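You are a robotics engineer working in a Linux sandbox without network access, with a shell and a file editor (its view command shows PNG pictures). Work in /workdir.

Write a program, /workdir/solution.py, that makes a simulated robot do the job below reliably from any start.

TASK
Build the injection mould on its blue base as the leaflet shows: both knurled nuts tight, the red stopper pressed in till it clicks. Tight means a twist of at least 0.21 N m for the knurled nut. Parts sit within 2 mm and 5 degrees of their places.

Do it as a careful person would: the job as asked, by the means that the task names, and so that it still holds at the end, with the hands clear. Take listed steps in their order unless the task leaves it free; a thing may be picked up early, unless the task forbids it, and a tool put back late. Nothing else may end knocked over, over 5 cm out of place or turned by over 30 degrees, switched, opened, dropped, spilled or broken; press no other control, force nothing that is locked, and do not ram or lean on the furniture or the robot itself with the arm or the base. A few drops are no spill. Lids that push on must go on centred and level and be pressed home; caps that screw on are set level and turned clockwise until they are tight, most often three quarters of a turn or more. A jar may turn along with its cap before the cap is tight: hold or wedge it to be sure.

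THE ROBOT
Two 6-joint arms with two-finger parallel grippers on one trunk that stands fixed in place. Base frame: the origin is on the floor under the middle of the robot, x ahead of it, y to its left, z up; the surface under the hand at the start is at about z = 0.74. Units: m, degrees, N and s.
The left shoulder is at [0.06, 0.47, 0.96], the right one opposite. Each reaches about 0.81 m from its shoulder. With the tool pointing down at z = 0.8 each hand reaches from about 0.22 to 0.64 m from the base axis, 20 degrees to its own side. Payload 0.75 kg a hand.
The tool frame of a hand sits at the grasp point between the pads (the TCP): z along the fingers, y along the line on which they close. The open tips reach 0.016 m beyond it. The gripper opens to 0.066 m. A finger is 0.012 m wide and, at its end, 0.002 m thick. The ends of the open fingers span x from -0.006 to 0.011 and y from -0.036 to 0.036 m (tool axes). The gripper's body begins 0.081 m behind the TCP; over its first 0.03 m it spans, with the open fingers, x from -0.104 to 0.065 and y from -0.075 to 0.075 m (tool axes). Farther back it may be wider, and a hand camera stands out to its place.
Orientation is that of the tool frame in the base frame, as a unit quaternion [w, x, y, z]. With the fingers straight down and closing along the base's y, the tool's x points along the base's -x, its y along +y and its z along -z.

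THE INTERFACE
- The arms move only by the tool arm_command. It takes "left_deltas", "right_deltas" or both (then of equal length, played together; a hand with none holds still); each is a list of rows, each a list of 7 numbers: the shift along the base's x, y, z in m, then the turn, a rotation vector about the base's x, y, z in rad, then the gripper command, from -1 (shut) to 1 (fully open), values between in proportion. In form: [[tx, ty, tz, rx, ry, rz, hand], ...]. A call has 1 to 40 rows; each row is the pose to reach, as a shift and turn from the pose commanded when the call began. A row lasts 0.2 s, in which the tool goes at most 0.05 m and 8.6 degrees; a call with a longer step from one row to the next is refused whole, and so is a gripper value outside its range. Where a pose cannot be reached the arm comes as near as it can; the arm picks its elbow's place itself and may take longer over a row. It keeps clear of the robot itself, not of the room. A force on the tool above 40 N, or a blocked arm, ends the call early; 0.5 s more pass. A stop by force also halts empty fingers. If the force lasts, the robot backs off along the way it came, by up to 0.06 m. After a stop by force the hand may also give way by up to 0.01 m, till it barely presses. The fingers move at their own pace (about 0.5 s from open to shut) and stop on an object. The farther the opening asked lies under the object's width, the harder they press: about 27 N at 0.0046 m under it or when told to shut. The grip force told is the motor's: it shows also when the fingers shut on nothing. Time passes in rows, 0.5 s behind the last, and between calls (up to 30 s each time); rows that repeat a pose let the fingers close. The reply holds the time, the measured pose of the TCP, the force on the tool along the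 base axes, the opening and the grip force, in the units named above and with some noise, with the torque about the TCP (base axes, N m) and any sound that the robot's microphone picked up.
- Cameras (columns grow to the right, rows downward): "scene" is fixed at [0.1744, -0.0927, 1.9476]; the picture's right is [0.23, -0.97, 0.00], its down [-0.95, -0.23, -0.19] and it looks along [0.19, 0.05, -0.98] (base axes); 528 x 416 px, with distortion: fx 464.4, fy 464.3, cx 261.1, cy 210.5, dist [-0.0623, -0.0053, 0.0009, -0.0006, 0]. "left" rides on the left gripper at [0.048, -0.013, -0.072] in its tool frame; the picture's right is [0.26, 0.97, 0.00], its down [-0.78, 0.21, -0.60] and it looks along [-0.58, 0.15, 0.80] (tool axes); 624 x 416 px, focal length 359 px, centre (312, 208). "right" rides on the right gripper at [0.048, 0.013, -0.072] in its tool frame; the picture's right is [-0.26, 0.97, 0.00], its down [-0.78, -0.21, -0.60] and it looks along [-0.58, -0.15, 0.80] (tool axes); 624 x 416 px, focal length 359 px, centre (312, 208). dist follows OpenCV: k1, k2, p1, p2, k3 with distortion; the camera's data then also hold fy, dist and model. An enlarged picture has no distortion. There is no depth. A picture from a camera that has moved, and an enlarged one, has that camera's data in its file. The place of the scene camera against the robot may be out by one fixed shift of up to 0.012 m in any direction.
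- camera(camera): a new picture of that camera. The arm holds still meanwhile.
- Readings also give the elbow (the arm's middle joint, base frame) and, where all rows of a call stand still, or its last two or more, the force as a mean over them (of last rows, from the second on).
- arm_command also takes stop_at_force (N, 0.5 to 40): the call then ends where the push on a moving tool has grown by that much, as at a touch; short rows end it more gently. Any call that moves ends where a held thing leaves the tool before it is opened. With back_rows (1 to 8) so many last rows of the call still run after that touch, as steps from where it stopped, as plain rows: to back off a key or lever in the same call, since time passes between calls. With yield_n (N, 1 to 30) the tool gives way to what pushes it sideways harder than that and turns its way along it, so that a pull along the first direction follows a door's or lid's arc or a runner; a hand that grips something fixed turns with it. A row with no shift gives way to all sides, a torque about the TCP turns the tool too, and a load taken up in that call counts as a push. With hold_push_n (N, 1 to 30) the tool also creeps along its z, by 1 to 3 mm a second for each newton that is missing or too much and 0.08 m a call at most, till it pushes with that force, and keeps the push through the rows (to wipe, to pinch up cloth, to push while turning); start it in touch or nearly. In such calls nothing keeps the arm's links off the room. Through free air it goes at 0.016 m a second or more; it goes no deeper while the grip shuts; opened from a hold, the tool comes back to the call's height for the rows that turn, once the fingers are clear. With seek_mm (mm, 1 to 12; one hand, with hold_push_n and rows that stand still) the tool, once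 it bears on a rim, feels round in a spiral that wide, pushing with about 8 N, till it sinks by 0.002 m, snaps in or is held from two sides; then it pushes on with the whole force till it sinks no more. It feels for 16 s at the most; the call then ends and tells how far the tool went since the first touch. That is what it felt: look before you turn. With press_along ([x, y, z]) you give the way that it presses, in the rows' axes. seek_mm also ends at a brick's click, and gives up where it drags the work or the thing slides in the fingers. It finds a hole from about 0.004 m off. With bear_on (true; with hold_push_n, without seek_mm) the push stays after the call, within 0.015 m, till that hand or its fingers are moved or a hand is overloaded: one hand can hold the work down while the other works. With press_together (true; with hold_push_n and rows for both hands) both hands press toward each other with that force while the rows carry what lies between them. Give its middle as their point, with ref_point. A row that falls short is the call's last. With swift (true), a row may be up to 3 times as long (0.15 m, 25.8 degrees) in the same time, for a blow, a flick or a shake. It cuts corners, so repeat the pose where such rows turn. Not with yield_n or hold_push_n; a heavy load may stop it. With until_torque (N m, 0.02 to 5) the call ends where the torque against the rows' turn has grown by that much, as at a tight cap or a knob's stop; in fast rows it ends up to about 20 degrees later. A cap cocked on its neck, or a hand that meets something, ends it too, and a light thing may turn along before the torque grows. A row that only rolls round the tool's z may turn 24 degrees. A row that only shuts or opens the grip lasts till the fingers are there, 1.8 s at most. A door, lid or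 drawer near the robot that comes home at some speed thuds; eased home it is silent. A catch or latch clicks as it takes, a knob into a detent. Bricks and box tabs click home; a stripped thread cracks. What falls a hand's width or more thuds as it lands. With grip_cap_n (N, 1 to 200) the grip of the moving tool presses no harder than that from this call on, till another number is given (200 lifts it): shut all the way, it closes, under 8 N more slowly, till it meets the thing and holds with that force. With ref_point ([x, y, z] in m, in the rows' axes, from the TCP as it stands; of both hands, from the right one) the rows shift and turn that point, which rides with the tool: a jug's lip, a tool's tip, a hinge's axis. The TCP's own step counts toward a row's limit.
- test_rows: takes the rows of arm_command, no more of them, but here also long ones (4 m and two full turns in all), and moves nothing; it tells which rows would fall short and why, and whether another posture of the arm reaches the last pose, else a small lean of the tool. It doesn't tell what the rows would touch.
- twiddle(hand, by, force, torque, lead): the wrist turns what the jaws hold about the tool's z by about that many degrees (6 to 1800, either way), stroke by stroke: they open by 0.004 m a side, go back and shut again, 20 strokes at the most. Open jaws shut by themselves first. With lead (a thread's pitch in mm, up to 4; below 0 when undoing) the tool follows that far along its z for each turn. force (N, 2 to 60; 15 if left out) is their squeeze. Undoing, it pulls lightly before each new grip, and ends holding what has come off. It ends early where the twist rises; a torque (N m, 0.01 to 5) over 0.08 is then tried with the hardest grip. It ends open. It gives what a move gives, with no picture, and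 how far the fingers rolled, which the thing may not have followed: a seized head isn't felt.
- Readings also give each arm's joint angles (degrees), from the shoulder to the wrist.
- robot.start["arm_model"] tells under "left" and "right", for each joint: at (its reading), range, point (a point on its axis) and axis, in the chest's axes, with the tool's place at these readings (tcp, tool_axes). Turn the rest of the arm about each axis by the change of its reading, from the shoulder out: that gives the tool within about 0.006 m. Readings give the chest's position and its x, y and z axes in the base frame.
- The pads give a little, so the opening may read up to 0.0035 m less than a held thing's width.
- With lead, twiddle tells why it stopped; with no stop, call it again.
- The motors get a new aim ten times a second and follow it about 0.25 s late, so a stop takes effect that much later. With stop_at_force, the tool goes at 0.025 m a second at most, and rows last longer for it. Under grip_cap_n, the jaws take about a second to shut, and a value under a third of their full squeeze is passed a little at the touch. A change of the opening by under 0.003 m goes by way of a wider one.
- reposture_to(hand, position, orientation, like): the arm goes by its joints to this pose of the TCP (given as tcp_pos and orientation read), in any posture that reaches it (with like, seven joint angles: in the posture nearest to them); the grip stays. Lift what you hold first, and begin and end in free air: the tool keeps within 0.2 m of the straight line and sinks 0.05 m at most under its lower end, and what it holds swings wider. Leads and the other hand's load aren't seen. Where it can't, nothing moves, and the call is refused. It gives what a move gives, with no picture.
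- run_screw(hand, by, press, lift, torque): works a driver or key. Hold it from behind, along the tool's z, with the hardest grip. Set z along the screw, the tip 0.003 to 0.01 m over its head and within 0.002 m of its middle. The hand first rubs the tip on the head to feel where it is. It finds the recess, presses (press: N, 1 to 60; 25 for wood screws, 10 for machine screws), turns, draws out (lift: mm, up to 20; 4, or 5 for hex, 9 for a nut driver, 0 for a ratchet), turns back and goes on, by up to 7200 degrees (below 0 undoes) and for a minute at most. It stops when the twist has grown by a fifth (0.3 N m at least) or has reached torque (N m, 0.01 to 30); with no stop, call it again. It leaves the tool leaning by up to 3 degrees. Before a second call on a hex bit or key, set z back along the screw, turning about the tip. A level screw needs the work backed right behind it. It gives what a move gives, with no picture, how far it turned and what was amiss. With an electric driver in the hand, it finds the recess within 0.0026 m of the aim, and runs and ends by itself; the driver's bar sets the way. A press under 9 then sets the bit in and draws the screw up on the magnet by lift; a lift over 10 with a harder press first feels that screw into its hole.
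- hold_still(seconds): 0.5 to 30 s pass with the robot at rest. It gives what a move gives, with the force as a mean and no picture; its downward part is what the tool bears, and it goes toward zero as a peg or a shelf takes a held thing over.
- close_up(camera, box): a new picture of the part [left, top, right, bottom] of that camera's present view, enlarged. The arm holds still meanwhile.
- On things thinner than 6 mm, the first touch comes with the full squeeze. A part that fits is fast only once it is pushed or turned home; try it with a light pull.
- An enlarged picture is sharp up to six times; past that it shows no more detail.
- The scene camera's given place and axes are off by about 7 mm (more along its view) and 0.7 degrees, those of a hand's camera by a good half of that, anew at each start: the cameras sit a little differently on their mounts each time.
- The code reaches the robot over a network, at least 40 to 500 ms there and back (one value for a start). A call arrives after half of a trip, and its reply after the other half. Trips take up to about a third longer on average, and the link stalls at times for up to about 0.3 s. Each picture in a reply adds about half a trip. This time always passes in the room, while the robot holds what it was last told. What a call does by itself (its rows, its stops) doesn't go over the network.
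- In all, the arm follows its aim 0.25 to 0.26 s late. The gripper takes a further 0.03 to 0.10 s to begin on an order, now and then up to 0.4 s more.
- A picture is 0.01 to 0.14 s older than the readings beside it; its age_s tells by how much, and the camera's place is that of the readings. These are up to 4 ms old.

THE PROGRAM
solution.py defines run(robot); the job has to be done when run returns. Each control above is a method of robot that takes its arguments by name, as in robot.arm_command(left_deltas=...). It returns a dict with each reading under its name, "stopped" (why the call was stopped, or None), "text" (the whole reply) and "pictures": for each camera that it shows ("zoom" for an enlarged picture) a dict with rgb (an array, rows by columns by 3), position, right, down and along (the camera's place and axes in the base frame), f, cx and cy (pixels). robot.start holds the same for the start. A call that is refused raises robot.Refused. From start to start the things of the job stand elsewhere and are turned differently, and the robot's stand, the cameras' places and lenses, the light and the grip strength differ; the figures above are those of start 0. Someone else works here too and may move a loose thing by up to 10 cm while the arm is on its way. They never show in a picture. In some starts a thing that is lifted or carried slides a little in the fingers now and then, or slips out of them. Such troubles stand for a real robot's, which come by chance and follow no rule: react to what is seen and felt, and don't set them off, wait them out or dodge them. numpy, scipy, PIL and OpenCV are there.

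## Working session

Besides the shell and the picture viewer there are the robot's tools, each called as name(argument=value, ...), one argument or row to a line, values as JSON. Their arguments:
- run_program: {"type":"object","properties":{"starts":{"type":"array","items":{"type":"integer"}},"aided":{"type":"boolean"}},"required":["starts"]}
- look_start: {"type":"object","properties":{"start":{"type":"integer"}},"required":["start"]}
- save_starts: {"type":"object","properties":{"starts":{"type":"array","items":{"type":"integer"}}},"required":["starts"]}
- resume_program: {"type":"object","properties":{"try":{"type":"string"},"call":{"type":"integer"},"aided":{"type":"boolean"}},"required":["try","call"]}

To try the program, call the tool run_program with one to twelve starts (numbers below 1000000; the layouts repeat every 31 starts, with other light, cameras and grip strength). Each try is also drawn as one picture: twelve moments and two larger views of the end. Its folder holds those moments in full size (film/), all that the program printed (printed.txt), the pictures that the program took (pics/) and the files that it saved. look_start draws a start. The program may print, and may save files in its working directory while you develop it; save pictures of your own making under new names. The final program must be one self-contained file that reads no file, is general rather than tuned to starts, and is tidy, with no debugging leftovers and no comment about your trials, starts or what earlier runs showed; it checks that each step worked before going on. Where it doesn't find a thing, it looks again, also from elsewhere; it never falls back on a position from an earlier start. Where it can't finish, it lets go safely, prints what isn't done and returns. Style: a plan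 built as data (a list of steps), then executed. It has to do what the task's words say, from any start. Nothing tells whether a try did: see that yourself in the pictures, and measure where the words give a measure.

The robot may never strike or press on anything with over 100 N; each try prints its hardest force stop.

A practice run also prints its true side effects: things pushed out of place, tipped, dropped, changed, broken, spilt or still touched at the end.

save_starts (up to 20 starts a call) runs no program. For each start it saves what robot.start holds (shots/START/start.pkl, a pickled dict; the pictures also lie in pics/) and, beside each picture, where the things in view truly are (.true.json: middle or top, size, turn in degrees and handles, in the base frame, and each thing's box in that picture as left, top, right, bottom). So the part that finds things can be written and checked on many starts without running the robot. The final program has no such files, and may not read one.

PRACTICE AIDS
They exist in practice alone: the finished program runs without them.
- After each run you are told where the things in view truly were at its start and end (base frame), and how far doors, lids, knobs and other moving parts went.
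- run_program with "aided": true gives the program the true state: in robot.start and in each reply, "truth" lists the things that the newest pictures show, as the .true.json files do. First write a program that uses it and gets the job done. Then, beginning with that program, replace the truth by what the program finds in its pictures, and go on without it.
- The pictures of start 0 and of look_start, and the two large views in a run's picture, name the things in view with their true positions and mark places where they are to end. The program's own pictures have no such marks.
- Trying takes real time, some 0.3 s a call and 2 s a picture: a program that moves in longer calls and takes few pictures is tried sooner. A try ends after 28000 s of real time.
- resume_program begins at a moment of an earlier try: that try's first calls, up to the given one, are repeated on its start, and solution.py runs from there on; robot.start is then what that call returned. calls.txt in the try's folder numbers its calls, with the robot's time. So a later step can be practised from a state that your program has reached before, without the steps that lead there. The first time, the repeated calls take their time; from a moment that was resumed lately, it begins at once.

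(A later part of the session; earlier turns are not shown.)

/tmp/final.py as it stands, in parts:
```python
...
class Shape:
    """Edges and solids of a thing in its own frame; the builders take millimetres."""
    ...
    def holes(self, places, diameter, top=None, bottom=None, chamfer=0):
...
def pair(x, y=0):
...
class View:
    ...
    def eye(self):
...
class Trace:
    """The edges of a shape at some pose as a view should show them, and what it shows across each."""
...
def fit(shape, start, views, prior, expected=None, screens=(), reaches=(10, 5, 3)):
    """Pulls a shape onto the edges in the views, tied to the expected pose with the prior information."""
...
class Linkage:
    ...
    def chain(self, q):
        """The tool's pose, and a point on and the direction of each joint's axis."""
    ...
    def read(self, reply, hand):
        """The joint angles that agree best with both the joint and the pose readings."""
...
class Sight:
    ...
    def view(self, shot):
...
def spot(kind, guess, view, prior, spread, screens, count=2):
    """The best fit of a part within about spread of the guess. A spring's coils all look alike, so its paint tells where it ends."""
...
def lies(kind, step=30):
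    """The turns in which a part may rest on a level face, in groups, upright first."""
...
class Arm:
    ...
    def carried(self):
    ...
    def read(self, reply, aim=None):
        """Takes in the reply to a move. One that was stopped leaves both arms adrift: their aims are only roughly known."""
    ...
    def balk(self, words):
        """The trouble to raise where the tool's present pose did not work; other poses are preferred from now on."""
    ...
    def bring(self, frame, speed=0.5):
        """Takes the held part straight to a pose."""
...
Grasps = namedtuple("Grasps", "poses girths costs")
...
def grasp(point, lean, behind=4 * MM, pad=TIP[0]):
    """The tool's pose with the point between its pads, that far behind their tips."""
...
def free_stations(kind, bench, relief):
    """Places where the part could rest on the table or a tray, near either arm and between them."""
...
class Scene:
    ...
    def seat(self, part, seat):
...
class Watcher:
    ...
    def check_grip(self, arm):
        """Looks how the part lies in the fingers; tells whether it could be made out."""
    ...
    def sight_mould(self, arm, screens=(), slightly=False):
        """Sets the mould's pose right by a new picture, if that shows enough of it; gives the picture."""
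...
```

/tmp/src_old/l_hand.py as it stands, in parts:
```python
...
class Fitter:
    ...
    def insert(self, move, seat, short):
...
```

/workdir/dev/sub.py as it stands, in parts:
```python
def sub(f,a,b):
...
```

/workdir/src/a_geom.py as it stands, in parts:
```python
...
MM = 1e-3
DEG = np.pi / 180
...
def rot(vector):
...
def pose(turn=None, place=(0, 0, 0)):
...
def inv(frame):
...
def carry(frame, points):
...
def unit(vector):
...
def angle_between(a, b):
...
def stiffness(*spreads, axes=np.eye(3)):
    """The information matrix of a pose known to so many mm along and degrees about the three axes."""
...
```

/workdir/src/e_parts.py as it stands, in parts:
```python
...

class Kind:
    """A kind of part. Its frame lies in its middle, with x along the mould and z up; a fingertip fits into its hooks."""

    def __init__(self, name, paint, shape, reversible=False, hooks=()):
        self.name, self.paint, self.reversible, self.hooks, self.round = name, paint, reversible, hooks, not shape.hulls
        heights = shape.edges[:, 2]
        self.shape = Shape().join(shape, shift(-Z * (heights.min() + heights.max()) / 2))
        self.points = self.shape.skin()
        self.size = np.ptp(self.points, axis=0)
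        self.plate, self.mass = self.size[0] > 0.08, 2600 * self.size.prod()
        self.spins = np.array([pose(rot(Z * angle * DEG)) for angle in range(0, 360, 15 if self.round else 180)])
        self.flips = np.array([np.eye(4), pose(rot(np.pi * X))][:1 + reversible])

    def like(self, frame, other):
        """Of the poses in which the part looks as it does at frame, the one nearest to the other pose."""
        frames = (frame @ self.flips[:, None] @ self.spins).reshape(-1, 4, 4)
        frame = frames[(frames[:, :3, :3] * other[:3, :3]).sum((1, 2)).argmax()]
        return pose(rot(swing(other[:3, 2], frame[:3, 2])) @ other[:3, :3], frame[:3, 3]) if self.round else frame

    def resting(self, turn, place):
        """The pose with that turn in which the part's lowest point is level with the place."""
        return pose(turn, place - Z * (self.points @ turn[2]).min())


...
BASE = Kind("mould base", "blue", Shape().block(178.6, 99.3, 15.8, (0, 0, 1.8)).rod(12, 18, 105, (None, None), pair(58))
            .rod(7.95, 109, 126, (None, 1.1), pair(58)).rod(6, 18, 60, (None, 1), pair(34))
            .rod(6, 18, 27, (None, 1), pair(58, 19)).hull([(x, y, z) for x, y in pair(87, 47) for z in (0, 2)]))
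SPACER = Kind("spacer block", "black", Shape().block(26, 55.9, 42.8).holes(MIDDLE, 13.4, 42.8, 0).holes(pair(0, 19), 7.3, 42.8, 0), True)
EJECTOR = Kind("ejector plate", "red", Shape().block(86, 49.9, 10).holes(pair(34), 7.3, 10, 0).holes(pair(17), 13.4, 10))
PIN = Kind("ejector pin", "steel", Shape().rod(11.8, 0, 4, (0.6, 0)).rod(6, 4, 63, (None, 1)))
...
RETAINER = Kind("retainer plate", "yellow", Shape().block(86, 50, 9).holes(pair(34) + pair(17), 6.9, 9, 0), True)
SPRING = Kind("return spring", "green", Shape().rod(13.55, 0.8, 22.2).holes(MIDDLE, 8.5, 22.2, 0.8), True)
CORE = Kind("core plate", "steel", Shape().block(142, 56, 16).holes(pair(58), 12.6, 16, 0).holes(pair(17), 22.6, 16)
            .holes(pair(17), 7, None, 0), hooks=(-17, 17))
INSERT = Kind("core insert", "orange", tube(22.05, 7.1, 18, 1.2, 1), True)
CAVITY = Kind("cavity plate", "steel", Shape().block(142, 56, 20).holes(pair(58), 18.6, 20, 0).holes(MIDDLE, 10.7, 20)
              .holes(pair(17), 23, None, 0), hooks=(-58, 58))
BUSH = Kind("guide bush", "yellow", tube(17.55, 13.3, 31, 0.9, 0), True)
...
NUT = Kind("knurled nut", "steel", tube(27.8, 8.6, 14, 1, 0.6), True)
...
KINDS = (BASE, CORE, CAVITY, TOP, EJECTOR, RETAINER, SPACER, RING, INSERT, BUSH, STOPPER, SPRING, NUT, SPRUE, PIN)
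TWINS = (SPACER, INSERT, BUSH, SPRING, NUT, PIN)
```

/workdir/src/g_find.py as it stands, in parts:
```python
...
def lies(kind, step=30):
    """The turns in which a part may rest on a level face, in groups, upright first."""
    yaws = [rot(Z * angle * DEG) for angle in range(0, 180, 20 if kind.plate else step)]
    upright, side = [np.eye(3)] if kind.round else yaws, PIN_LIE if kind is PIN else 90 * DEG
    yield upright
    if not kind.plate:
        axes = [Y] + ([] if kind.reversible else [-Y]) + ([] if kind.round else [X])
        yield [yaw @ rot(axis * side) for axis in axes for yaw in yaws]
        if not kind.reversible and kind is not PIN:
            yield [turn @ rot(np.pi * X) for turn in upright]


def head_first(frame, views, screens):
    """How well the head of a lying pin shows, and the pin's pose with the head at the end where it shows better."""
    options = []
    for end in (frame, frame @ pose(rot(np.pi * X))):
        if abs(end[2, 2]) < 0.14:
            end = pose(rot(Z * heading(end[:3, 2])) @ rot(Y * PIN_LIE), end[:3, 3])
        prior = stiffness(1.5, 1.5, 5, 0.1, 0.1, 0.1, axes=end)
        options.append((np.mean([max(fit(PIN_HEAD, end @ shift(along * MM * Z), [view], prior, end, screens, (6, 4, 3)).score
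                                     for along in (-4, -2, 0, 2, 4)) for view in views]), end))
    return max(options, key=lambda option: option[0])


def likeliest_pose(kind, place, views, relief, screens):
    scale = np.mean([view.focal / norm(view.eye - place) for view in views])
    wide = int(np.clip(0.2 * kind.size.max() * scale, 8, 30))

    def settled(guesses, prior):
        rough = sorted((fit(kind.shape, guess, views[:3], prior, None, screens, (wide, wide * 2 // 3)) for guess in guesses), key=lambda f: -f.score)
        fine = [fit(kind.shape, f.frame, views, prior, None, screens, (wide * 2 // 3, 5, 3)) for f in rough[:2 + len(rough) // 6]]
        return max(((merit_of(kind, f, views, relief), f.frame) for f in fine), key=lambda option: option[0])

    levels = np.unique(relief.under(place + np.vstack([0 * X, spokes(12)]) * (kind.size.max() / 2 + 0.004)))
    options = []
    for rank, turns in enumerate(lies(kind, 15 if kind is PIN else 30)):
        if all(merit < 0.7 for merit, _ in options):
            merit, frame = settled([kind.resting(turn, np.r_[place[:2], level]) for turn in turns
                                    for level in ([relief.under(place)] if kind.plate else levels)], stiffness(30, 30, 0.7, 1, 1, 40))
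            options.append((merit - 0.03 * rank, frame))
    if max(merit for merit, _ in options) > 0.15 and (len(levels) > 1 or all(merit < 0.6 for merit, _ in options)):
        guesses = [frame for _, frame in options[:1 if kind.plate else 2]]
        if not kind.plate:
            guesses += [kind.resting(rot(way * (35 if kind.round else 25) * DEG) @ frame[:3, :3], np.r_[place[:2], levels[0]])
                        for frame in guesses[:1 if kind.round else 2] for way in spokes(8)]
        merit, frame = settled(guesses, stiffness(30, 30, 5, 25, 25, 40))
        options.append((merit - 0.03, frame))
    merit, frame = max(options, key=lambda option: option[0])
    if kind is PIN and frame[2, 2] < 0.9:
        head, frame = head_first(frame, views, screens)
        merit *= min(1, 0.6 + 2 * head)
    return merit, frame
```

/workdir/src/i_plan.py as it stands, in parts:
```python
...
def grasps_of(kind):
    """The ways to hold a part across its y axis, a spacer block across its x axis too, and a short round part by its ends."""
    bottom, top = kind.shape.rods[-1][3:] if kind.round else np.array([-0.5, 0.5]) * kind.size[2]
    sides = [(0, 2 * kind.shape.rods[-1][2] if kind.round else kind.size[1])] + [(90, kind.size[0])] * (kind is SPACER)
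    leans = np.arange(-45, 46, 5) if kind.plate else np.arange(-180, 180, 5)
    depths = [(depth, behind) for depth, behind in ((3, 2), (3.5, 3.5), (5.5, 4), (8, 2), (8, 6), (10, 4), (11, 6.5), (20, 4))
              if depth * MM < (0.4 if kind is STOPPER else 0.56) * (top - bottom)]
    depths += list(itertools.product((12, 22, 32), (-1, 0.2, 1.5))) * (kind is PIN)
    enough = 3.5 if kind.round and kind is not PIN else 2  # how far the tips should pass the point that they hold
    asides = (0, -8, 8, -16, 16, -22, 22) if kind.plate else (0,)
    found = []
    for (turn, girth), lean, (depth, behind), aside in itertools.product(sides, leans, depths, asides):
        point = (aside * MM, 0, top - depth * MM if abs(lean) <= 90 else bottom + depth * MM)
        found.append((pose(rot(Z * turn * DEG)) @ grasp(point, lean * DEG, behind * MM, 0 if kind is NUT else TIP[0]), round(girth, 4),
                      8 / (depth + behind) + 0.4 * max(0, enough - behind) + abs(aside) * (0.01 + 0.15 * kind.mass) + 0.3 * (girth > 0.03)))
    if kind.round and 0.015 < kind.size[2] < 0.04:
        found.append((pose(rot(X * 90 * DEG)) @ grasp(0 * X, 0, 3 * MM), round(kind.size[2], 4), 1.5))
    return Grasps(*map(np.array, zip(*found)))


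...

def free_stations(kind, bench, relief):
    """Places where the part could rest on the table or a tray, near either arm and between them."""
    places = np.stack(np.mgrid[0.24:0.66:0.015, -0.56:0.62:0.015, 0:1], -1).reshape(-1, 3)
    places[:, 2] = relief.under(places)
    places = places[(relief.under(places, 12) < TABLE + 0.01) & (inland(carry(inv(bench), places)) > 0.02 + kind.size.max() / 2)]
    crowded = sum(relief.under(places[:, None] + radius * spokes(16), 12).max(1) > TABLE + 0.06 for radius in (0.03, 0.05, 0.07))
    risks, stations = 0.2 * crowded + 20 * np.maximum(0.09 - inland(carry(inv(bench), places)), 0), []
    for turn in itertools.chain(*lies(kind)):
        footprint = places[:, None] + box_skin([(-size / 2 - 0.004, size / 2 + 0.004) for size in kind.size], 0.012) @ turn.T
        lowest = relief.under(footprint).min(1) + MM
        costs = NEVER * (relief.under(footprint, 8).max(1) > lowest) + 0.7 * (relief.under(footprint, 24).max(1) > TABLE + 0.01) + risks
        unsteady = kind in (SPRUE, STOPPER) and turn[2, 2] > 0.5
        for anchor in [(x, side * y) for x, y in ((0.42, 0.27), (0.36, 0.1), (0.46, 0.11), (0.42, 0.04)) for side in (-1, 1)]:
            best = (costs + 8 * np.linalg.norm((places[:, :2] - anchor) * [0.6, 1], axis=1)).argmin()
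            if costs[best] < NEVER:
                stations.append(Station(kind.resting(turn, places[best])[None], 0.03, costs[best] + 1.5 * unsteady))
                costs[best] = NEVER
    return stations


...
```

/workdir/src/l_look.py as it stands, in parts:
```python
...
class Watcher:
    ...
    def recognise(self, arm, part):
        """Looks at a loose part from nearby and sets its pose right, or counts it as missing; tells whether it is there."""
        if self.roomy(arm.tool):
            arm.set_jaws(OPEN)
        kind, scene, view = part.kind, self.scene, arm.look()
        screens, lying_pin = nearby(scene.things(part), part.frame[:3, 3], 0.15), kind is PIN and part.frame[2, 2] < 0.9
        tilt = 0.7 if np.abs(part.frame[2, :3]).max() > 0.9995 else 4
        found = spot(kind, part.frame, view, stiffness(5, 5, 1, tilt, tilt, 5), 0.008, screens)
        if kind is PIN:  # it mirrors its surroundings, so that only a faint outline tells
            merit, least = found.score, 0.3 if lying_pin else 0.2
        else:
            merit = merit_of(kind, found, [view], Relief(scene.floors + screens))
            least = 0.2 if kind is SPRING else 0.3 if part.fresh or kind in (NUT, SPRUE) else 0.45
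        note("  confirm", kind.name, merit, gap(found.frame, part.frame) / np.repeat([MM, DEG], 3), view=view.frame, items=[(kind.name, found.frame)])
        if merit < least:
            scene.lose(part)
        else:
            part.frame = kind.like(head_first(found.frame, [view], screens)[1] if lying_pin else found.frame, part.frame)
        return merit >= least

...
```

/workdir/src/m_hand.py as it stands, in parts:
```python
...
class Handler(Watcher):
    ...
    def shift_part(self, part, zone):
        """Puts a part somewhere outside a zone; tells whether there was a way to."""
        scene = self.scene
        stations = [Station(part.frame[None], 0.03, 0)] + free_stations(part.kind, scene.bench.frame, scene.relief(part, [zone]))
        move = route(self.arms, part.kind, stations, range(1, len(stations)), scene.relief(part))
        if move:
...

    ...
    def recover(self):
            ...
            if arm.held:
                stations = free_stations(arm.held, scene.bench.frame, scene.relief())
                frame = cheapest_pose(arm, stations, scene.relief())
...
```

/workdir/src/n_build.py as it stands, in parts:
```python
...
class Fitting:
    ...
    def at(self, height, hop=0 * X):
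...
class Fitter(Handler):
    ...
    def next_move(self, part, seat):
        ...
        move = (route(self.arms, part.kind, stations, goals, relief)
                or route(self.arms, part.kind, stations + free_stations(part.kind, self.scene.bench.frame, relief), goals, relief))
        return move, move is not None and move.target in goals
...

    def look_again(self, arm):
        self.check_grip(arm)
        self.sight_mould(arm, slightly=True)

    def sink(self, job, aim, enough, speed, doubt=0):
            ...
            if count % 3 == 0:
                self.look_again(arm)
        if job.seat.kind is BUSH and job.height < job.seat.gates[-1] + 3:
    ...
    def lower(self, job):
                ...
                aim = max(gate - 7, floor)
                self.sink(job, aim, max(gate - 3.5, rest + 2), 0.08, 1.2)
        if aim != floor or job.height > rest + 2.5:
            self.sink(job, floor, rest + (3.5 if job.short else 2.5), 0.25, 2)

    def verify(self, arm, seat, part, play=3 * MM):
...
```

```bash
cd /workdir; export OMP_NUM_THREADS=1; cp -r src /tmp/src_029; cat > /tmp/e.py <<'E'
import sys,re;sys.path.insert(0,'dev')
from sub import *
sub('src/e_parts.py','''TWINS = (SPACER, INSERT, BUSH, SPRING, NUT, PIN)''','''TWINS = (SPACER, INSERT, BUSH, SPRING, NUT, PIN)
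HOLLOWS = {EJECTOR: (13.4, True), CORE: (22.6, True), CAVITY: (23, False)}  # how wide a plate's two are (mm), and whether they belong on top''')
sub('g','''    if not kind.plate:
        axes = [Y]''','''    if kind is not BASE:
        axes = [Y]''')
sub('g','if all(merit < 0.7 for merit, _ in options):','if all(merit < (0.4 if kind.plate else 0.7) for merit, _ in options):')
sub('g','''def head_first(frame''','''def overturned(kind, frame, view, screens):
    """Whether a plate turns its other face to the camera than it would at that pose."""
    (width, on_top), half, facing = HOLLOWS[kind], kind.size[2] / 2 / MM, unit(carry(inv(frame), view.eye))[2]
    rims = Shape().holes(pair(17), width, half, -half)
    if abs(facing) < 0.35 or Trace(view, rims, frame, screens).weight.sum() < 15:
        return False
    return (fit(rims, frame, [view], stiffness(0.2, 0.2, 0.2, 0.1, 0.1, 0.1), None, screens, (4,)).score > 0.35) != ((facing > 0) == on_top)


def head_first(frame''')
sub('l','''        found = spot(kind, part.frame, view, stiffness(5, 5, 1, tilt, tilt, 5), 0.008, screens)
''','''        prior = stiffness(5, 5, 1, tilt, tilt, 5)
        found = spot(kind, part.frame, view, prior, 0.008, screens)
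        if kind in HOLLOWS and overturned(kind, found.frame, view, screens):
            found = fit(kind.shape, found.frame @ FLIP, [view], prior, None, screens)
''')
sub('src/e_parts.py','np.array([np.eye(4), pose(rot(np.pi * X))]','np.array([np.eye(4), FLIP]')
sub('src/e_parts.py','''class Kind:''','''FLIP = pose(rot(np.pi * X))


class Kind:''')
sub('g','frame @ pose(rot(np.pi * X))):','frame @ FLIP):')
sub('i','''    """The ways to hold a part across its y axis, a spacer block across its x axis too, and a short round part by its ends."""''',
'''    """The ways to hold a part across its y axis; also a spacer block across x, a short round part by its ends, a plate from any side."""''')
sub('i','''                      8 / (depth + behind) + 0.4 * max(0, enough - behind) + abs(aside) * (0.01 + 0.15 * kind.mass) + 0.3 * (girth > 0.03)))
''','''                      loose + 0.3 * (girth > 0.03) + 1.5 * head_hidden))
''')
sub('i','''        found.append((pose(rot(Z * turn * DEG))''','''        loose = 8 / (depth + behind) + 0.4 * max(0, enough - behind) + abs(aside) * (0.01 + 0.15 * kind.mass)
        head_hidden = kind is PIN and lean < -15
        found.append((pose(rot(Z * turn * DEG))''')
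sub('i','''    return Grasps(*map''','''    for roll, lean in itertools.product((90, 180, 270) * int(kind.plate), range(-60, 61, 5)):
        found.append((pose(rot(X * roll * DEG)) @ grasp(2 * MM * Z, lean * DEG, 2.5 * MM), round(kind.size[1 if roll == 180 else 2], 4), 3))
    return Grasps(*map''')
sub('i','''def free_stations(kind, bench, relief):
    """Places where the part could rest on the table or a tray, near either arm and between them."""
''','''def free_stations(kind, frame, bench, relief):
    """Places where a part could rest on the table or a tray, near either arm and between them. A plate that is upright stays so."""
    groups = list(lies(kind))[:1 if kind.plate and kind.like(frame, np.eye(4))[2, 2] > 0.7 else None]
''')
sub('i','for turn in itertools.chain(*lies(kind)):','for turn in itertools.chain(*groups):')
sub('m','free_stations(part.kind, scene','free_stations(part.kind, part.frame, scene')
sub('m','free_stations(arm.held, scene','free_stations(arm.held, arm.carried, scene')
sub('n','free_stations(part.kind, self','free_stations(part.kind, part.frame, self')
sub('n','''    def look_again(self, arm):
        self.check_grip(arm)
        self.sight_mould(arm, slightly=True)
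''','''    def check_level(self, job):
        """A light part that bears on something beside the fingers turns in them; it is then drawn out again, to be grasped anew."""
        if self.check_grip(job.arm) and angle_between(job.arm.carried[:3, 2], job.at(0)[:3, 2]) > 6.5 * DEG:
            job.arm.bring(job.at(job.seat.gates[0] + 8), 0.15)
            raise job.arm.balk(f"the {job.seat.kind.name} has turned in the fingers")

    def look_again(self, job):
        self.check_level(job)
        self.sight_mould(job.arm, slightly=True)
''')
s=open('src/n_build.py').read().replace('self.look_again(arm)','self.look_again(job)');open('src/n_build.py','w').write(s)
sub('n','''0.08, 1.2)
''','''0.08, 1.2)
                if job.seat.kind in (EJECTOR, RETAINER):
                    self.check_level(job)
''')
E
python3 /tmp/e.py; grep -n "free_stations" dev/*.py | cut -c1-120; grep -n -A6 "def level\|def angle_between" src/a_geom.py; cat dev/mock.py; cat dev/resume.py
```

```text
dev/plantest.py:8:        R=sc.relief([p]);st=[Station(p.frame[None],.03,0)]+free_stations(p.kind,sc.bench.frame,sc.reli
dev/plantest.py:18:                st+=free_stations(p.kind,sc.bench.frame,R);m=route(A,p.kind,st,G,R)
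dev/x6.py:23:        st=[Station(part.frame[None],.03,0)]+[s for s in free_stations(PIN,sc.bench.frame,sc.relief(part)) 
84:def level(frame):
85-    return pose(rot(Z * heading(frame[:3, 0])), frame[:3, 3])
86-
87-
88:def angle_between(a, b):
89-    return float(np.arccos(np.clip(unit(a) @ unit(b), -1, 1)))
90-
91-
92-def swing(a, b):
93-    """The shortest rotation vector that takes direction a to direction b."""
94-    return unit(np.cross(a, b)) * angle_between(a, b)
"""mock.py [-f RATE] S.. : whole plan against a kinematic fake robot; vision gives back what is expected, failing at RATE"""
import sys;sys.path.insert(0,'dev')
from tools import *
import traceback,random
load()
args=sys.argv[1:];RATE=0
if args[0]=='-f': RATE=float(args[1]);args=args[2:]
V=len(args)==1
_n=note
def note(*a,**k):
    if V and 'follow' not in a[0]: _n('%.0f'%R.t,*a)
    if a[0]=='STEP': R.steps.append(a[1])
_dump=lambda f:0
@functools.lru_cache(None)
def fpts(w):
    rows=np.transpose([np.interp(np.arange(16,-54,-3),FINGER[::-1,0],c[::-1]) for c in FINGER.T]);rows[:,3]=np.maximum(rows[:,3],3);rows[:,4]=np.maximum(rows[:,4],3)
    return np.vstack([finger_section(r,w,s) for r in rows for s in(-1,1)])*MM
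class Fake:
    class Refused(Exception): pass
    def __init__(s,start):
        s.start=dict(start,pictures={c:rgb(p) for c,p in start['pictures'].items()});s.t=0;s.pics=0;s.shut={};s.steps=[];s.hits={}
    def bind(s,f):
        s.f=f;s.A={a.hand:a for a in f.arms};s.q={h:a.q for h,a in s.A.items()};s.cmd={h:a.linkage.tool(a.q) for h,a in s.A.items()};s.w={h:OPEN for h in s.A};s.g={h:0 for h in s.A}
    def reply(s,stopped=None,text=''):
        r=dict(time_s=s.t,stopped=stopped,text=text,pictures={})
        for h,a in s.A.items():
            T=a.linkage.tool(s.q[h]);sd=a.linkage.side
            r.update({h+'_tcp_pos':T[:3,3],h+'_orientation':np.roll(Rotation.from_matrix(T[:3,:3]).as_quat(),1),h+'_joint angles':np.insert(s.q[h]*[sd,1,1,sd,1,sd]/DEG,2,0),h+'_grip_width':s.w[h],h+'_grasp_force':0,h+'_ft_force':[0,0,0],h+'_moment':[0,0,.4]})
        return r
    def go(s,h,T):
        a=s.A[h];L=a.linkage;aim=L.angles(T);aim[5]=s.q[h][5]+wrap(aim[5]-s.q[h][5])
        if norm(gap(L.tool(aim),T))>.003: s.hit('unreach',norm(gap(L.tool(aim),T))/MM)
        over=np.maximum(L.limits[:,0]-aim,aim-L.limits[:,1])
        if over.max()>0: s.hit('limit%d'%over.argmax(),over.max()/DEG)
        tq=L.torques(aim,a.load)-Arm.BORNE*L.torques(aim);eq=aim+tq/Arm.SPRINGS;fr=Arm.FRICTION+Arm.BINDING*abs(tq)
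        s.q[h]=np.clip(s.q[h],eq-fr,eq+fr);s.cmd[h]=T
    def hit(s,what,v):
        k=(len(s.steps),s.steps[-1][:24],what,sys._getframe(6).f_code.co_name,sys._getframe(7).f_code.co_name);s.hits[k]=max(s.hits.get(k,0),round(float(v),1))
    def arm_command(s,**kw):
        rel=s.f.scene.relief()
        for h,a in s.A.items():
            rows=kw.get(h+'_deltas')
            if rows is None: continue
            rows=np.array(rows);assert 1<=len(rows)<=40 and np.isfinite(rows).all() and abs(rows[:,6]).max()<=1,rows
            T0=s.cmd[h]
            for row in rows:
                T=nudge(T0,row[:6]);d=gap(T,s.cmd[h])
                if norm(d[:3])>.05 or norm(d[3:])>(8.6 if row[:3].any() else 24)*DEG: s.hit('REFUSED %.0f mm'%(norm(d[:3])/MM),norm(d[3:])/DEG)
                s.go(h,T);want=(row[6]+1)/2*OPEN
                if want>.001 and s.shut.get(h): s.g[h]=0
                s.shut[h]=want<.001
                s.w[h]=want if want>.001 else s.g[h];tool=a.sight.tool(s.q[h])
                if a.held:
                    e=inland(carry(inv(s.f.scene.bench.frame),(tool@a.grip)[:3,3]));s.e0=getattr(s,'e0',None) or e
                    if e<min(.05,s.e0-.005): s.hit('EDGE',50-e/MM)
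                elif not a.partner.held: s.e0=None
                for nm,P in (('body',body_points(a.linkage.side)),('finger',fpts(round(s.w[h],3)))):
                    c=rel.clearance(tool,P,0)
                    if c<-.004 and not any(x.name in('screw_down','tow','grasp_pillar','drag_plate') or x.name=='pick' and 'set_jaws(0)' in x.line or x.name=='draw_base' and 'arm.' in x.line for x in traceback.extract_stack()): s.hit(nm,-c/MM);V and print('HIT',nm,c,[x.name for x in traceback.extract_stack()][-7:],'row',row[:3]/MM,'w',s.w[h],(P[(carry(tool,P)[:,2]-rel.under(carry(tool,P))).argmin()]/MM).round(),tool[:3,2:].T.round(3).tolist())
            n=len(rows)
        s.t+=.2*n+.9
        for h,a in s.A.items():
            if a.held and s.g[h] and random.random()<RATE/6: s.g[h]=s.w[h]=0;s.lastseen(a.held);s.cmd[h]=a.linkage.tool(s.q[h]);return s.reply('held thing left the tool')
        if 'until_torque' in kw and random.random()<.2:
            for h,a in s.A.items():
                if h+'_deltas' in kw: s.q[h][5]-=.3;s.cmd[h]=a.linkage.tool(s.q[h])
            return s.reply('torque')
        return s.reply(text='heard: snap')
    def lastseen(s,kind): pass
    def reposture_to(s,hand,position,orientation,like):
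        s.go(hand,pose(Rotation.from_quat(np.roll(orientation,-1)).as_matrix(),position));s.t+=2;return s.reply()
    def twiddle(s,hand,**kw):
        s.t+=30;s.w[hand]=.036;s.g[hand]=0;a=s.A[hand];s.go(hand,shift(Z*(TABLE+.131-a.tool[2,3]))@s.cmd[hand]);return s.reply('the twist rose','the twist rose')
    def hold_still(s,seconds): s.t+=seconds;return s.reply()
    def camera(s,camera): s.pics+=1;s.t+=.5;return dict(pictures={camera:s.start['pictures'][camera]})
    def close_up(s,camera,box):
        assert 0<=box[0]<box[2]<=624 and 0<=box[1]<box[3]<=416 or s.start['pictures'][camera]['rgb'].shape[1]!=624,box
        s.pics+=1;s.t+=.5;return dict(pictures={'zoom':s.start['pictures'][camera]})
_fit=fit
def fake_fit(shape,start,views,prior,expected=None,screens=(),reaches=()):
    Trace(views[0],shape,start,screens)
    if not hasattr(views[0],'ok'): views[0].ok=random.random()>=RATE
    return Fit(start if expected is None else expected,.7*views[0].ok,100,np.eye(6))
overlap=lambda *a:1
_pick=Handler.pick
def pick(self,part,move):
    R.g[move.arm.hand]=move.girth;R.home.setdefault(part.kind,[]).append(part.frame);_pick(self,part,move)
Handler.pick=pick
_gp=Handler.grasp_pillar
def gp(self,arm,site): R.g[arm.hand]=PILLAR;return _gp(self,arm,site)
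Handler.grasp_pillar=gp
_lose=Scene.lose
def lose(self,part):
    f=part.frame
    if part.kind is not BASE and not poised(part.kind,f,self.relief(part)) and norm(gap(f,self.base)[:2])>.07 and part.kind in R.home: f=R.home[part.kind][-1]
    R.lost.append((part.kind,f));_lose(self,part)
Scene.lose=lose
def find(self,kinds,least):
    out=[x for x in R.lost if x[0] in kinds and random.random()>3*RATE][:1];R.lost=[x for x in R.lost if not any(x is o for o in out)];return [(*x,random.choice([.4,.7])) for x in out]
Search.find=find
for s in map(int,args):
    random.seed(s);fit=_fit;run_='010' if s<12 else '011';b,S,Vw,log=calibrated(s,run_);R=Fake(log[0][2]);R.lost=[];R.home={}
    leaf=find_leaflet(Vw,b.frame);fit=fake_fit
    def take_stock(f):
        f.arms=both_arms(R)
        for a,x in zip(f.arms,S): a.sight,a.linkage=x,x.linkage;a.q=a.aim=a.angles(a.rest);a.adrift=False
        f.scene=sc=Scene(b,leaf);K={k.name:k for k in KINDS};R.bind(f)
        for n,fr,m in pickle.load(open(f'/workdir/runs/{run_}_start{s}/found.pkl','rb')):
            sc.missing.remove([p for p in sc.missing if p.kind.name==n][0])
            if n=='mould base': sc.base=fr
            else: sc.loose.append(Part(K[n],fr))
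    PLAN[0]=PLAN[0]._replace(act=take_stock);t0=time.time()
    if os.environ.get('NONUT'): PLAN=[p._replace(act=functools.partial(Fitter.put_in,**p.act.keywords)) if p.words[:5] in('screw','press') else p for p in PLAN]
    print('=== start',s)
    try: run(R)
    except Exception: traceback.print_exc()
    print('sim %.0f s, %d pics, cpu %.0f'%(R.t,R.pics,time.time()-t0),{k[:28]:v for k,v in Counter(R.steps).items() if v>1},flush=True)
    for k,v in R.hits.items(): print('   ',k,v)
    if os.environ.get('POST'): exec(open(os.environ['POST']).read())
"""resume.py RUN_START CALL -> /tmp/state.py : the last state noted at or before that call; Fitter(robot) then starts from it"""
import sys,pickle
log,notes=pickle.load(open('runs/'+sys.argv[1].replace('_','_start')+'/log.pkl','rb'))
c,p,t,kw=[n for n in notes if n[3].get('state') and n[0]<=int(sys.argv[2])][-1];print('state at call',c,t)
st={k:v for k,v in log[0][2].items() if k not in('truth','text')}
open('/tmp/state.py','w').write(f'''

_STATE={kw['state']!r}
_START={pickle.dumps(st)!r}
_init=Watcher.__init__
def _resumed(f,robot):
    import pickle
    now,S=robot.start,pickle.loads(_STATE);robot.start=pickle.loads(_START);K={{k.name:k for k in KINDS}}
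    for p in robot.start['pictures'].values(): p['rgb']=np.zeros((416,624,3),np.uint8)
    _init(f,robot);f.arms=both_arms(robot)
    now=robot.hold_still(seconds=0.5)
    frame,hulls,rods,pins=S['bench'];f.scene=s=Scene(Bench(frame,Shape(hulls,rods),pins),S['leaflet'])
    for a,(e,m,b,adrift,opening,aim,q,w) in zip(f.arms,S['arms']):
        a.linkage.errors,a.sight.mount,a.sight.backdrop,a.opening=e,m,(b,s.bench.trays),opening;a.read(now)
    s.base,s.placed=S['base'],S['placed']
    s.fitted=[k for n,x,*_ in S['fitted'] for k in _seats() if (k.kind.name,k.x)==(n,x)]
    s.loose,s.missing=([Part(K[n],*r) for n,*r in S[k]] for k in('loose','missing'))
Watcher.__init__=_resumed
''')
```

```bash
cd /workdir && ls && wc -l src/*.py && cat dev/mk.sh && cat dev/mock.py && cat dev/mockall.sh && diff -r /tmp/src_029 src | head -300
```

```text
dev
lay.py
mont.py
pics
runs
shots
solution.py
src
start0
   100 src/a_geom.py
   149 src/b_shape.py
   177 src/c_view.py
   108 src/d_kin.py
    46 src/e_bench.py
    61 src/e_parts.py
   139 src/f_calib.py
   290 src/g_find.py
   203 src/h_arm.py
   222 src/i_plan.py
   132 src/j_scene.py
    15 src/k_steps.py
   211 src/l_look.py
   185 src/m_hand.py
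   261 src/n_build.py
    66 src/z_main.py
  2365 total
#!/bin/bash
# usage: dev/mk.sh [extra files]  -> solution.py with recorder
cd /workdir; cat src/*.py "$@" dev/rec.py > solution.py; python3 dev/lint.py solution.py && wc -l solution.py
"""mock.py [-f RATE] S.. : whole plan against a kinematic fake robot; vision gives back what is expected, failing at RATE"""
import sys;sys.path.insert(0,'dev')
from tools import *
import traceback,random
load()
args=sys.argv[1:];RATE=0
if args[0]=='-f': RATE=float(args[1]);args=args[2:]
V=len(args)==1
_n=note
def note(*a,**k):
    if V and 'follow' not in a[0]: _n('%.0f'%R.t,*a)
    if a[0]=='STEP': R.steps.append(a[1])
_dump=lambda f:0
@functools.lru_cache(None)
def fpts(w):
    rows=np.transpose([np.interp(np.arange(16,-54,-3),FINGER[::-1,0],c[::-1]) for c in FINGER.T]);rows[:,3]=np.maximum(rows[:,3],3);rows[:,4]=np.maximum(rows[:,4],3)
    return np.vstack([finger_section(r,w,s) for r in rows for s in(-1,1)])*MM
class Fake:
    class Refused(Exception): pass
    def __init__(s,start):
        s.start=dict(start,pictures={c:rgb(p) for c,p in start['pictures'].items()});s.t=0;s.pics=0;s.shut={};s.steps=[];s.hits={}
    def bind(s,f):
        s.f=f;s.A={a.hand:a for a in f.arms};s.q={h:a.q for h,a in s.A.items()};s.cmd={h:a.linkage.tool(a.q) for h,a in s.A.items()};s.w={h:OPEN for h in s.A};s.g={h:0 for h in s.A}
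    def reply(s,stopped=None,text=''):
        r=dict(time_s=s.t,stopped=stopped,text=text,pictures={})
        for h,a in s.A.items():
            T=a.linkage.tool(s.q[h]);sd=a.linkage.side
            r.update({h+'_tcp_pos':T[:3,3],h+'_orientation':np.roll(Rotation.from_matrix(T[:3,:3]).as_quat(),1),h+'_joint angles':np.insert(s.q[h]*[sd,1,1,sd,1,sd]/DEG,2,0),h+'_grip_width':s.w[h],h+'_grasp_force':0,h+'_ft_force':[0,0,0],h+'_moment':[0,0,.4]})
        return r
    def go(s,h,T):
        a=s.A[h];L=a.linkage;aim=L.angles(T);aim[5]=s.q[h][5]+wrap(aim[5]-s.q[h][5])
        if norm(gap(L.tool(aim),T))>.003: s.hit('unreach',norm(gap(L.tool(aim),T))/MM)
        over=np.maximum(L.limits[:,0]-aim,aim-L.limits[:,1])
        if over.max()>0: s.hit('limit%d'%over.argmax(),over.max()/DEG)
        tq=L.torques(aim,a.load)-Arm.BORNE*L.torques(aim);eq=aim+tq/Arm.SPRINGS;fr=Arm.FRICTION+Arm.BINDING*abs(tq)
        s.q[h]=np.clip(s.q[h],eq-fr,eq+fr);s.cmd[h]=T
    def hit(s,what,v):
        k=(len(s.steps),s.steps[-1][:24],what,sys._getframe(6).f_code.co_name,sys._getframe(7).f_code.co_name);s.hits[k]=max(s.hits.get(k,0),round(float(v),1))
    def arm_command(s,**kw):
        rel=s.f.scene.relief()
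        for h,a in s.A.items():
            rows=kw.get(h+'_deltas')
            if rows is None: continue
            rows=np.array(rows);assert 1<=len(rows)<=40 and np.isfinite(rows).all() and abs(rows[:,6]).max()<=1,rows
            T0=s.cmd[h]
            for row in rows:
                T=nudge(T0,row[:6]);d=gap(T,s.cmd[h])
                if norm(d[:3])>.05 or norm(d[3:])>(8.6 if row[:3].any() else 24)*DEG: s.hit('REFUSED %.0f mm'%(norm(d[:3])/MM),norm(d[3:])/DEG)
                s.go(h,T);want=(row[6]+1)/2*OPEN
                if want>.001 and s.shut.get(h): s.g[h]=0
                s.shut[h]=want<.001
                s.w[h]=want if want>.001 else s.g[h];tool=a.sight.tool(s.q[h])
                if a.held:
                    e=inland(carry(inv(s.f.scene.bench.frame),(tool@a.grip)[:3,3]));s.e0=getattr(s,'e0',None) or e
                    if e<min(.05,s.e0-.005): s.hit('EDGE',50-e/MM)
                elif not a.partner.held: s.e0=None
                for nm,P in (('body',body_points(a.linkage.side)),('finger',fpts(round(s.w[h],3)))):
                    c=rel.clearance(tool,P,0)
                    if c<-.004 and not any(x.name in('screw_down','tow','grasp_pillar','drag_plate') or x.name=='pick' and 'set_jaws(0)' in x.line or x.name=='draw_base' and 'arm.' in x.line for x in traceback.extract_stack()): s.hit(nm,-c/MM);V and print('HIT',nm,c,[x.name for x in traceback.extract_stack()][-7:],'row',row[:3]/MM,'w',s.w[h],(P[(carry(tool,P)[:,2]-rel.under(carry(tool,P))).argmin()]/MM).round(),tool[:3,2:].T.round(3).tolist())
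            n=len(rows)
        s.t+=.2*n+.9
        for h,a in s.A.items():
            if a.held and s.g[h] and random.random()<RATE/6: s.g[h]=s.w[h]=0;s.lastseen(a.held);s.cmd[h]=a.linkage.tool(s.q[h]);return s.reply('held thing left the tool')
        if 'until_torque' in kw and random.random()<.2:
            for h,a in s.A.items():
                if h+'_deltas' in kw: s.q[h][5]-=.3;s.cmd[h]=a.linkage.tool(s.q[h])
            return s.reply('torque')
        return s.reply(text='heard: snap')
    def lastseen(s,kind): pass
    def reposture_to(s,hand,position,orientation,like):
        s.go(hand,pose(Rotation.from_quat(np.roll(orientation,-1)).as_matrix(),position));s.t+=2;return s.reply()
    def twiddle(s,hand,**kw):
        s.t+=30;s.w[hand]=.036;s.g[hand]=0;a=s.A[hand];s.go(hand,shift(Z*(TABLE+.131-a.tool[2,3]))@s.cmd[hand]);return s.reply('the twist rose','the twist rose')
    def hold_still(s,seconds): s.t+=seconds;return s.reply()
    def camera(s,camera): s.pics+=1;s.t+=.5;return dict(pictures={camera:s.start['pictures'][camera]})
    def close_up(s,camera,box):
        assert 0<=box[0]<box[2]<=624 and 0<=box[1]<box[3]<=416 or s.start['pictures'][camera]['rgb'].shape[1]!=624,box
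        s.pics+=1;s.t+=.5;return dict(pictures={'zoom':s.start['pictures'][camera]})
_fit=fit
def fake_fit(shape,start,views,prior,expected=None,screens=(),reaches=()):
    Trace(views[0],shape,start,screens)
    if not hasattr(views[0],'ok'): views[0].ok=random.random()>=RATE
    return Fit(start if expected is None else expected,.7*views[0].ok,100,np.eye(6))
overlap=lambda *a:1
_pick=Handler.pick
def pick(self,part,move):
    R.g[move.arm.hand]=move.girth;R.home.setdefault(part.kind,[]).append(part.frame);_pick(self,part,move)
Handler.pick=pick
_gp=Handler.grasp_pillar
def gp(self,arm,site): R.g[arm.hand]=PILLAR;return _gp(self,arm,site)
Handler.grasp_pillar=gp
_lose=Scene.lose
def lose(self,part):
    f=part.frame
    if part.kind is not BASE and not poised(part.kind,f,self.relief(part)) and norm(gap(f,self.base)[:2])>.07 and part.kind in R.home: f=R.home[part.kind][-1]
    R.lost.append((part.kind,f));_lose(self,part)
Scene.lose=lose
def find(self,kinds,least):
    out=[x for x in R.lost if x[0] in kinds and random.random()>3*RATE][:1];R.lost=[x for x in R.lost if not any(x is o for o in out)];return [(*x,random.choice([.4,.7])) for x in out]
Search.find=find
for s in map(int,args):
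    random.seed(s);fit=_fit;run_='010' if s<12 else '011';b,S,Vw,log=calibrated(s,run_);R=Fake(log[0][2]);R.lost=[];R.home={}
    leaf=find_leaflet(Vw,b.frame);fit=fake_fit
    def take_stock(f):
        f.arms=both_arms(R)
        for a,x in zip(f.arms,S): a.sight,a.linkage=x,x.linkage;a.q=a.aim=a.angles(a.rest);a.adrift=False
        f.scene=sc=Scene(b,leaf);K={k.name:k for k in KINDS};R.bind(f)
        for n,fr,m in pickle.load(open(f'/workdir/runs/{run_}_start{s}/found.pkl','rb')):
            sc.missing.remove([p for p in sc.missing if p.kind.name==n][0])
            if n=='mould base': sc.base=fr
            else: sc.loose.append(Part(K[n],fr))
    PLAN[0]=PLAN[0]._replace(act=take_stock);t0=time.time()
    if os.environ.get('NONUT'): PLAN=[p._replace(act=functools.partial(Fitter.put_in,**p.act.keywords)) if p.words[:5] in('screw','press') else p for p in PLAN]
    print('=== start',s)
    try: run(R)
    except Exception: traceback.print_exc()
    print('sim %.0f s, %d pics, cpu %.0f'%(R.t,R.pics,time.time()-t0),{k[:28]:v for k,v in Counter(R.steps).items() if v>1},flush=True)
    for k,v in R.hits.items(): print('   ',k,v)
    if os.environ.get('POST'): exec(open(os.environ['POST']).read())
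#!/bin/bash
cd /workdir; export OMP_NUM_THREADS=1
(python3 dev/mock.py "$@" 0 1 2 3 4 5 6 7 8 9 10 11 2>&1 | cut -c1-150 > /tmp/a.txt) & (python3 dev/mock.py "$@" 12 13 14 15 16 17 18 19 20 21 22 23 2>&1 | cut -c1-150 >/tmp/b.txt); wait; cat /tmp/a.txt /tmp/b.txt | grep -v "^sim" | tr '\n' ' ' | sed 's/The mould is built./OK/g; s/=== start/\n/g' | grep -v "^ [0-9]* OK $"; echo built $(cat /tmp/a.txt /tmp/b.txt | grep -c "is built")
diff -r /tmp/src_029/e_parts.py src/e_parts.py
4a5,7
> FLIP = pose(rot(np.pi * X))
> 
> 
16c19
<         self.flips = np.array([np.eye(4), pose(rot(np.pi * X))][:1 + reversible])
---
>         self.flips = np.array([np.eye(4), FLIP][:1 + reversible])
57a61
> HOLLOWS = {EJECTOR: (13.4, True), CORE: (22.6, True), CAVITY: (23, False)}  # how wide a plate's two are (mm), and whether they belong on top
diff -r /tmp/src_029/g_find.py src/g_find.py
235c235
<     if not kind.plate:
---
>     if kind is not BASE:
241a242,250
> def overturned(kind, frame, view, screens):
>     """Whether a plate turns its other face to the camera than it would at that pose."""
>     (width, on_top), half, facing = HOLLOWS[kind], kind.size[2] / 2 / MM, unit(carry(inv(frame), view.eye))[2]
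>     rims = Shape().holes(pair(17), width, half, -half)
>     if abs(facing) < 0.35 or Trace(view, rims, frame, screens).weight.sum() < 15:
>         return False
>     return (fit(rims, frame, [view], stiffness(0.2, 0.2, 0.2, 0.1, 0.1, 0.1), None, screens, (4,)).score > 0.35) != ((facing > 0) == on_top)
> 
> 
245c254
<     for end in (frame, frame @ pose(rot(np.pi * X))):
---
>     for end in (frame, frame @ FLIP):
266c275
<         if all(merit < 0.7 for merit, _ in options):
---
>         if all(merit < (0.4 if kind.plate else 0.7) for merit, _ in options):
diff -r /tmp/src_029/i_plan.py src/i_plan.py
46c46
<     """The ways to hold a part across its y axis, a spacer block across its x axis too, and a short round part by its ends."""
---
>     """The ways to hold a part across its y axis; also a spacer block across x, a short round part by its ends, a plate from any side."""
57a58,59
>         loose = 8 / (depth + behind) + 0.4 * max(0, enough - behind) + abs(aside) * (0.01 + 0.15 * kind.mass)
>         head_hidden = kind is PIN and lean < -15
59c61
<                       8 / (depth + behind) + 0.4 * max(0, enough - behind) + abs(aside) * (0.01 + 0.15 * kind.mass) + 0.3 * (girth > 0.03)))
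---
>                       loose + 0.3 * (girth > 0.03) + 1.5 * head_hidden))
61a64,65
>     for roll, lean in itertools.product((90, 180, 270) * int(kind.plate), range(-60, 61, 5)):
>         found.append((pose(rot(X * roll * DEG)) @ grasp(2 * MM * Z, lean * DEG, 2.5 * MM), round(kind.size[1 if roll == 180 else 2], 4), 3))
178,179c182,184
< def free_stations(kind, bench, relief):
<     """Places where the part could rest on the table or a tray, near either arm and between them."""
---
> def free_stations(kind, frame, bench, relief):
>     """Places where a part could rest on the table or a tray, near either arm and between them. A plate that is upright stays so."""
>     groups = list(lies(kind))[:1 if kind.plate and kind.like(frame, np.eye(4))[2, 2] > 0.7 else None]
185c190
<     for turn in itertools.chain(*lies(kind)):
---
>     for turn in itertools.chain(*groups):
diff -r /tmp/src_029/l_look.py src/l_look.py
158c158,161
<         found = spot(kind, part.frame, view, stiffness(5, 5, 1, tilt, tilt, 5), 0.008, screens)
---
>         prior = stiffness(5, 5, 1, tilt, tilt, 5)
>         found = spot(kind, part.frame, view, prior, 0.008, screens)
>         if kind in HOLLOWS and overturned(kind, found.frame, view, screens):
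>             found = fit(kind.shape, found.frame @ FLIP, [view], prior, None, screens)
diff -r /tmp/src_029/m_hand.py src/m_hand.py
86c86
<         stations = [Station(part.frame[None], 0.03, 0)] + free_stations(part.kind, scene.bench.frame, scene.relief(part, [zone]))
---
>         stations = [Station(part.frame[None], 0.03, 0)] + free_stations(part.kind, part.frame, scene.bench.frame, scene.relief(part, [zone]))
177c177
<                 stations = free_stations(arm.held, scene.bench.frame, scene.relief())
---
>                 stations = free_stations(arm.held, arm.carried, scene.bench.frame, scene.relief())
diff -r /tmp/src_029/n_build.py src/n_build.py
61c61
<                 or route(self.arms, part.kind, stations + free_stations(part.kind, self.scene.bench.frame, relief), goals, relief))
---
>                 or route(self.arms, part.kind, stations + free_stations(part.kind, part.frame, self.scene.bench.frame, relief), goals, relief))
99,101c99,107
<     def look_again(self, arm):
<         self.check_grip(arm)
<         self.sight_mould(arm, slightly=True)
---
>     def check_level(self, job):
>         """A light part that bears on something beside the fingers turns in them; it is then drawn out again, to be grasped anew."""
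>         if self.check_grip(job.arm) and angle_between(job.arm.carried[:3, 2], job.at(0)[:3, 2]) > 6.5 * DEG:
>             job.arm.bring(job.at(job.seat.gates[0] + 8), 0.15)
>             raise job.arm.balk(f"the {job.seat.kind.name} has turned in the fingers")
> 
>     def look_again(self, job):
>         self.check_level(job)
>         self.sight_mould(job.arm, slightly=True)
113c119
<                 self.look_again(arm)
---
>                 self.look_again(job)
127a134,135
>                 if job.seat.kind in (EJECTOR, RETAINER):
>                     self.check_level(job)
188c196
<                     self.look_again(arm)
---
>                     self.look_again(job)
197c205
<             self.look_again(arm)
---
>             self.look_again(job)
```

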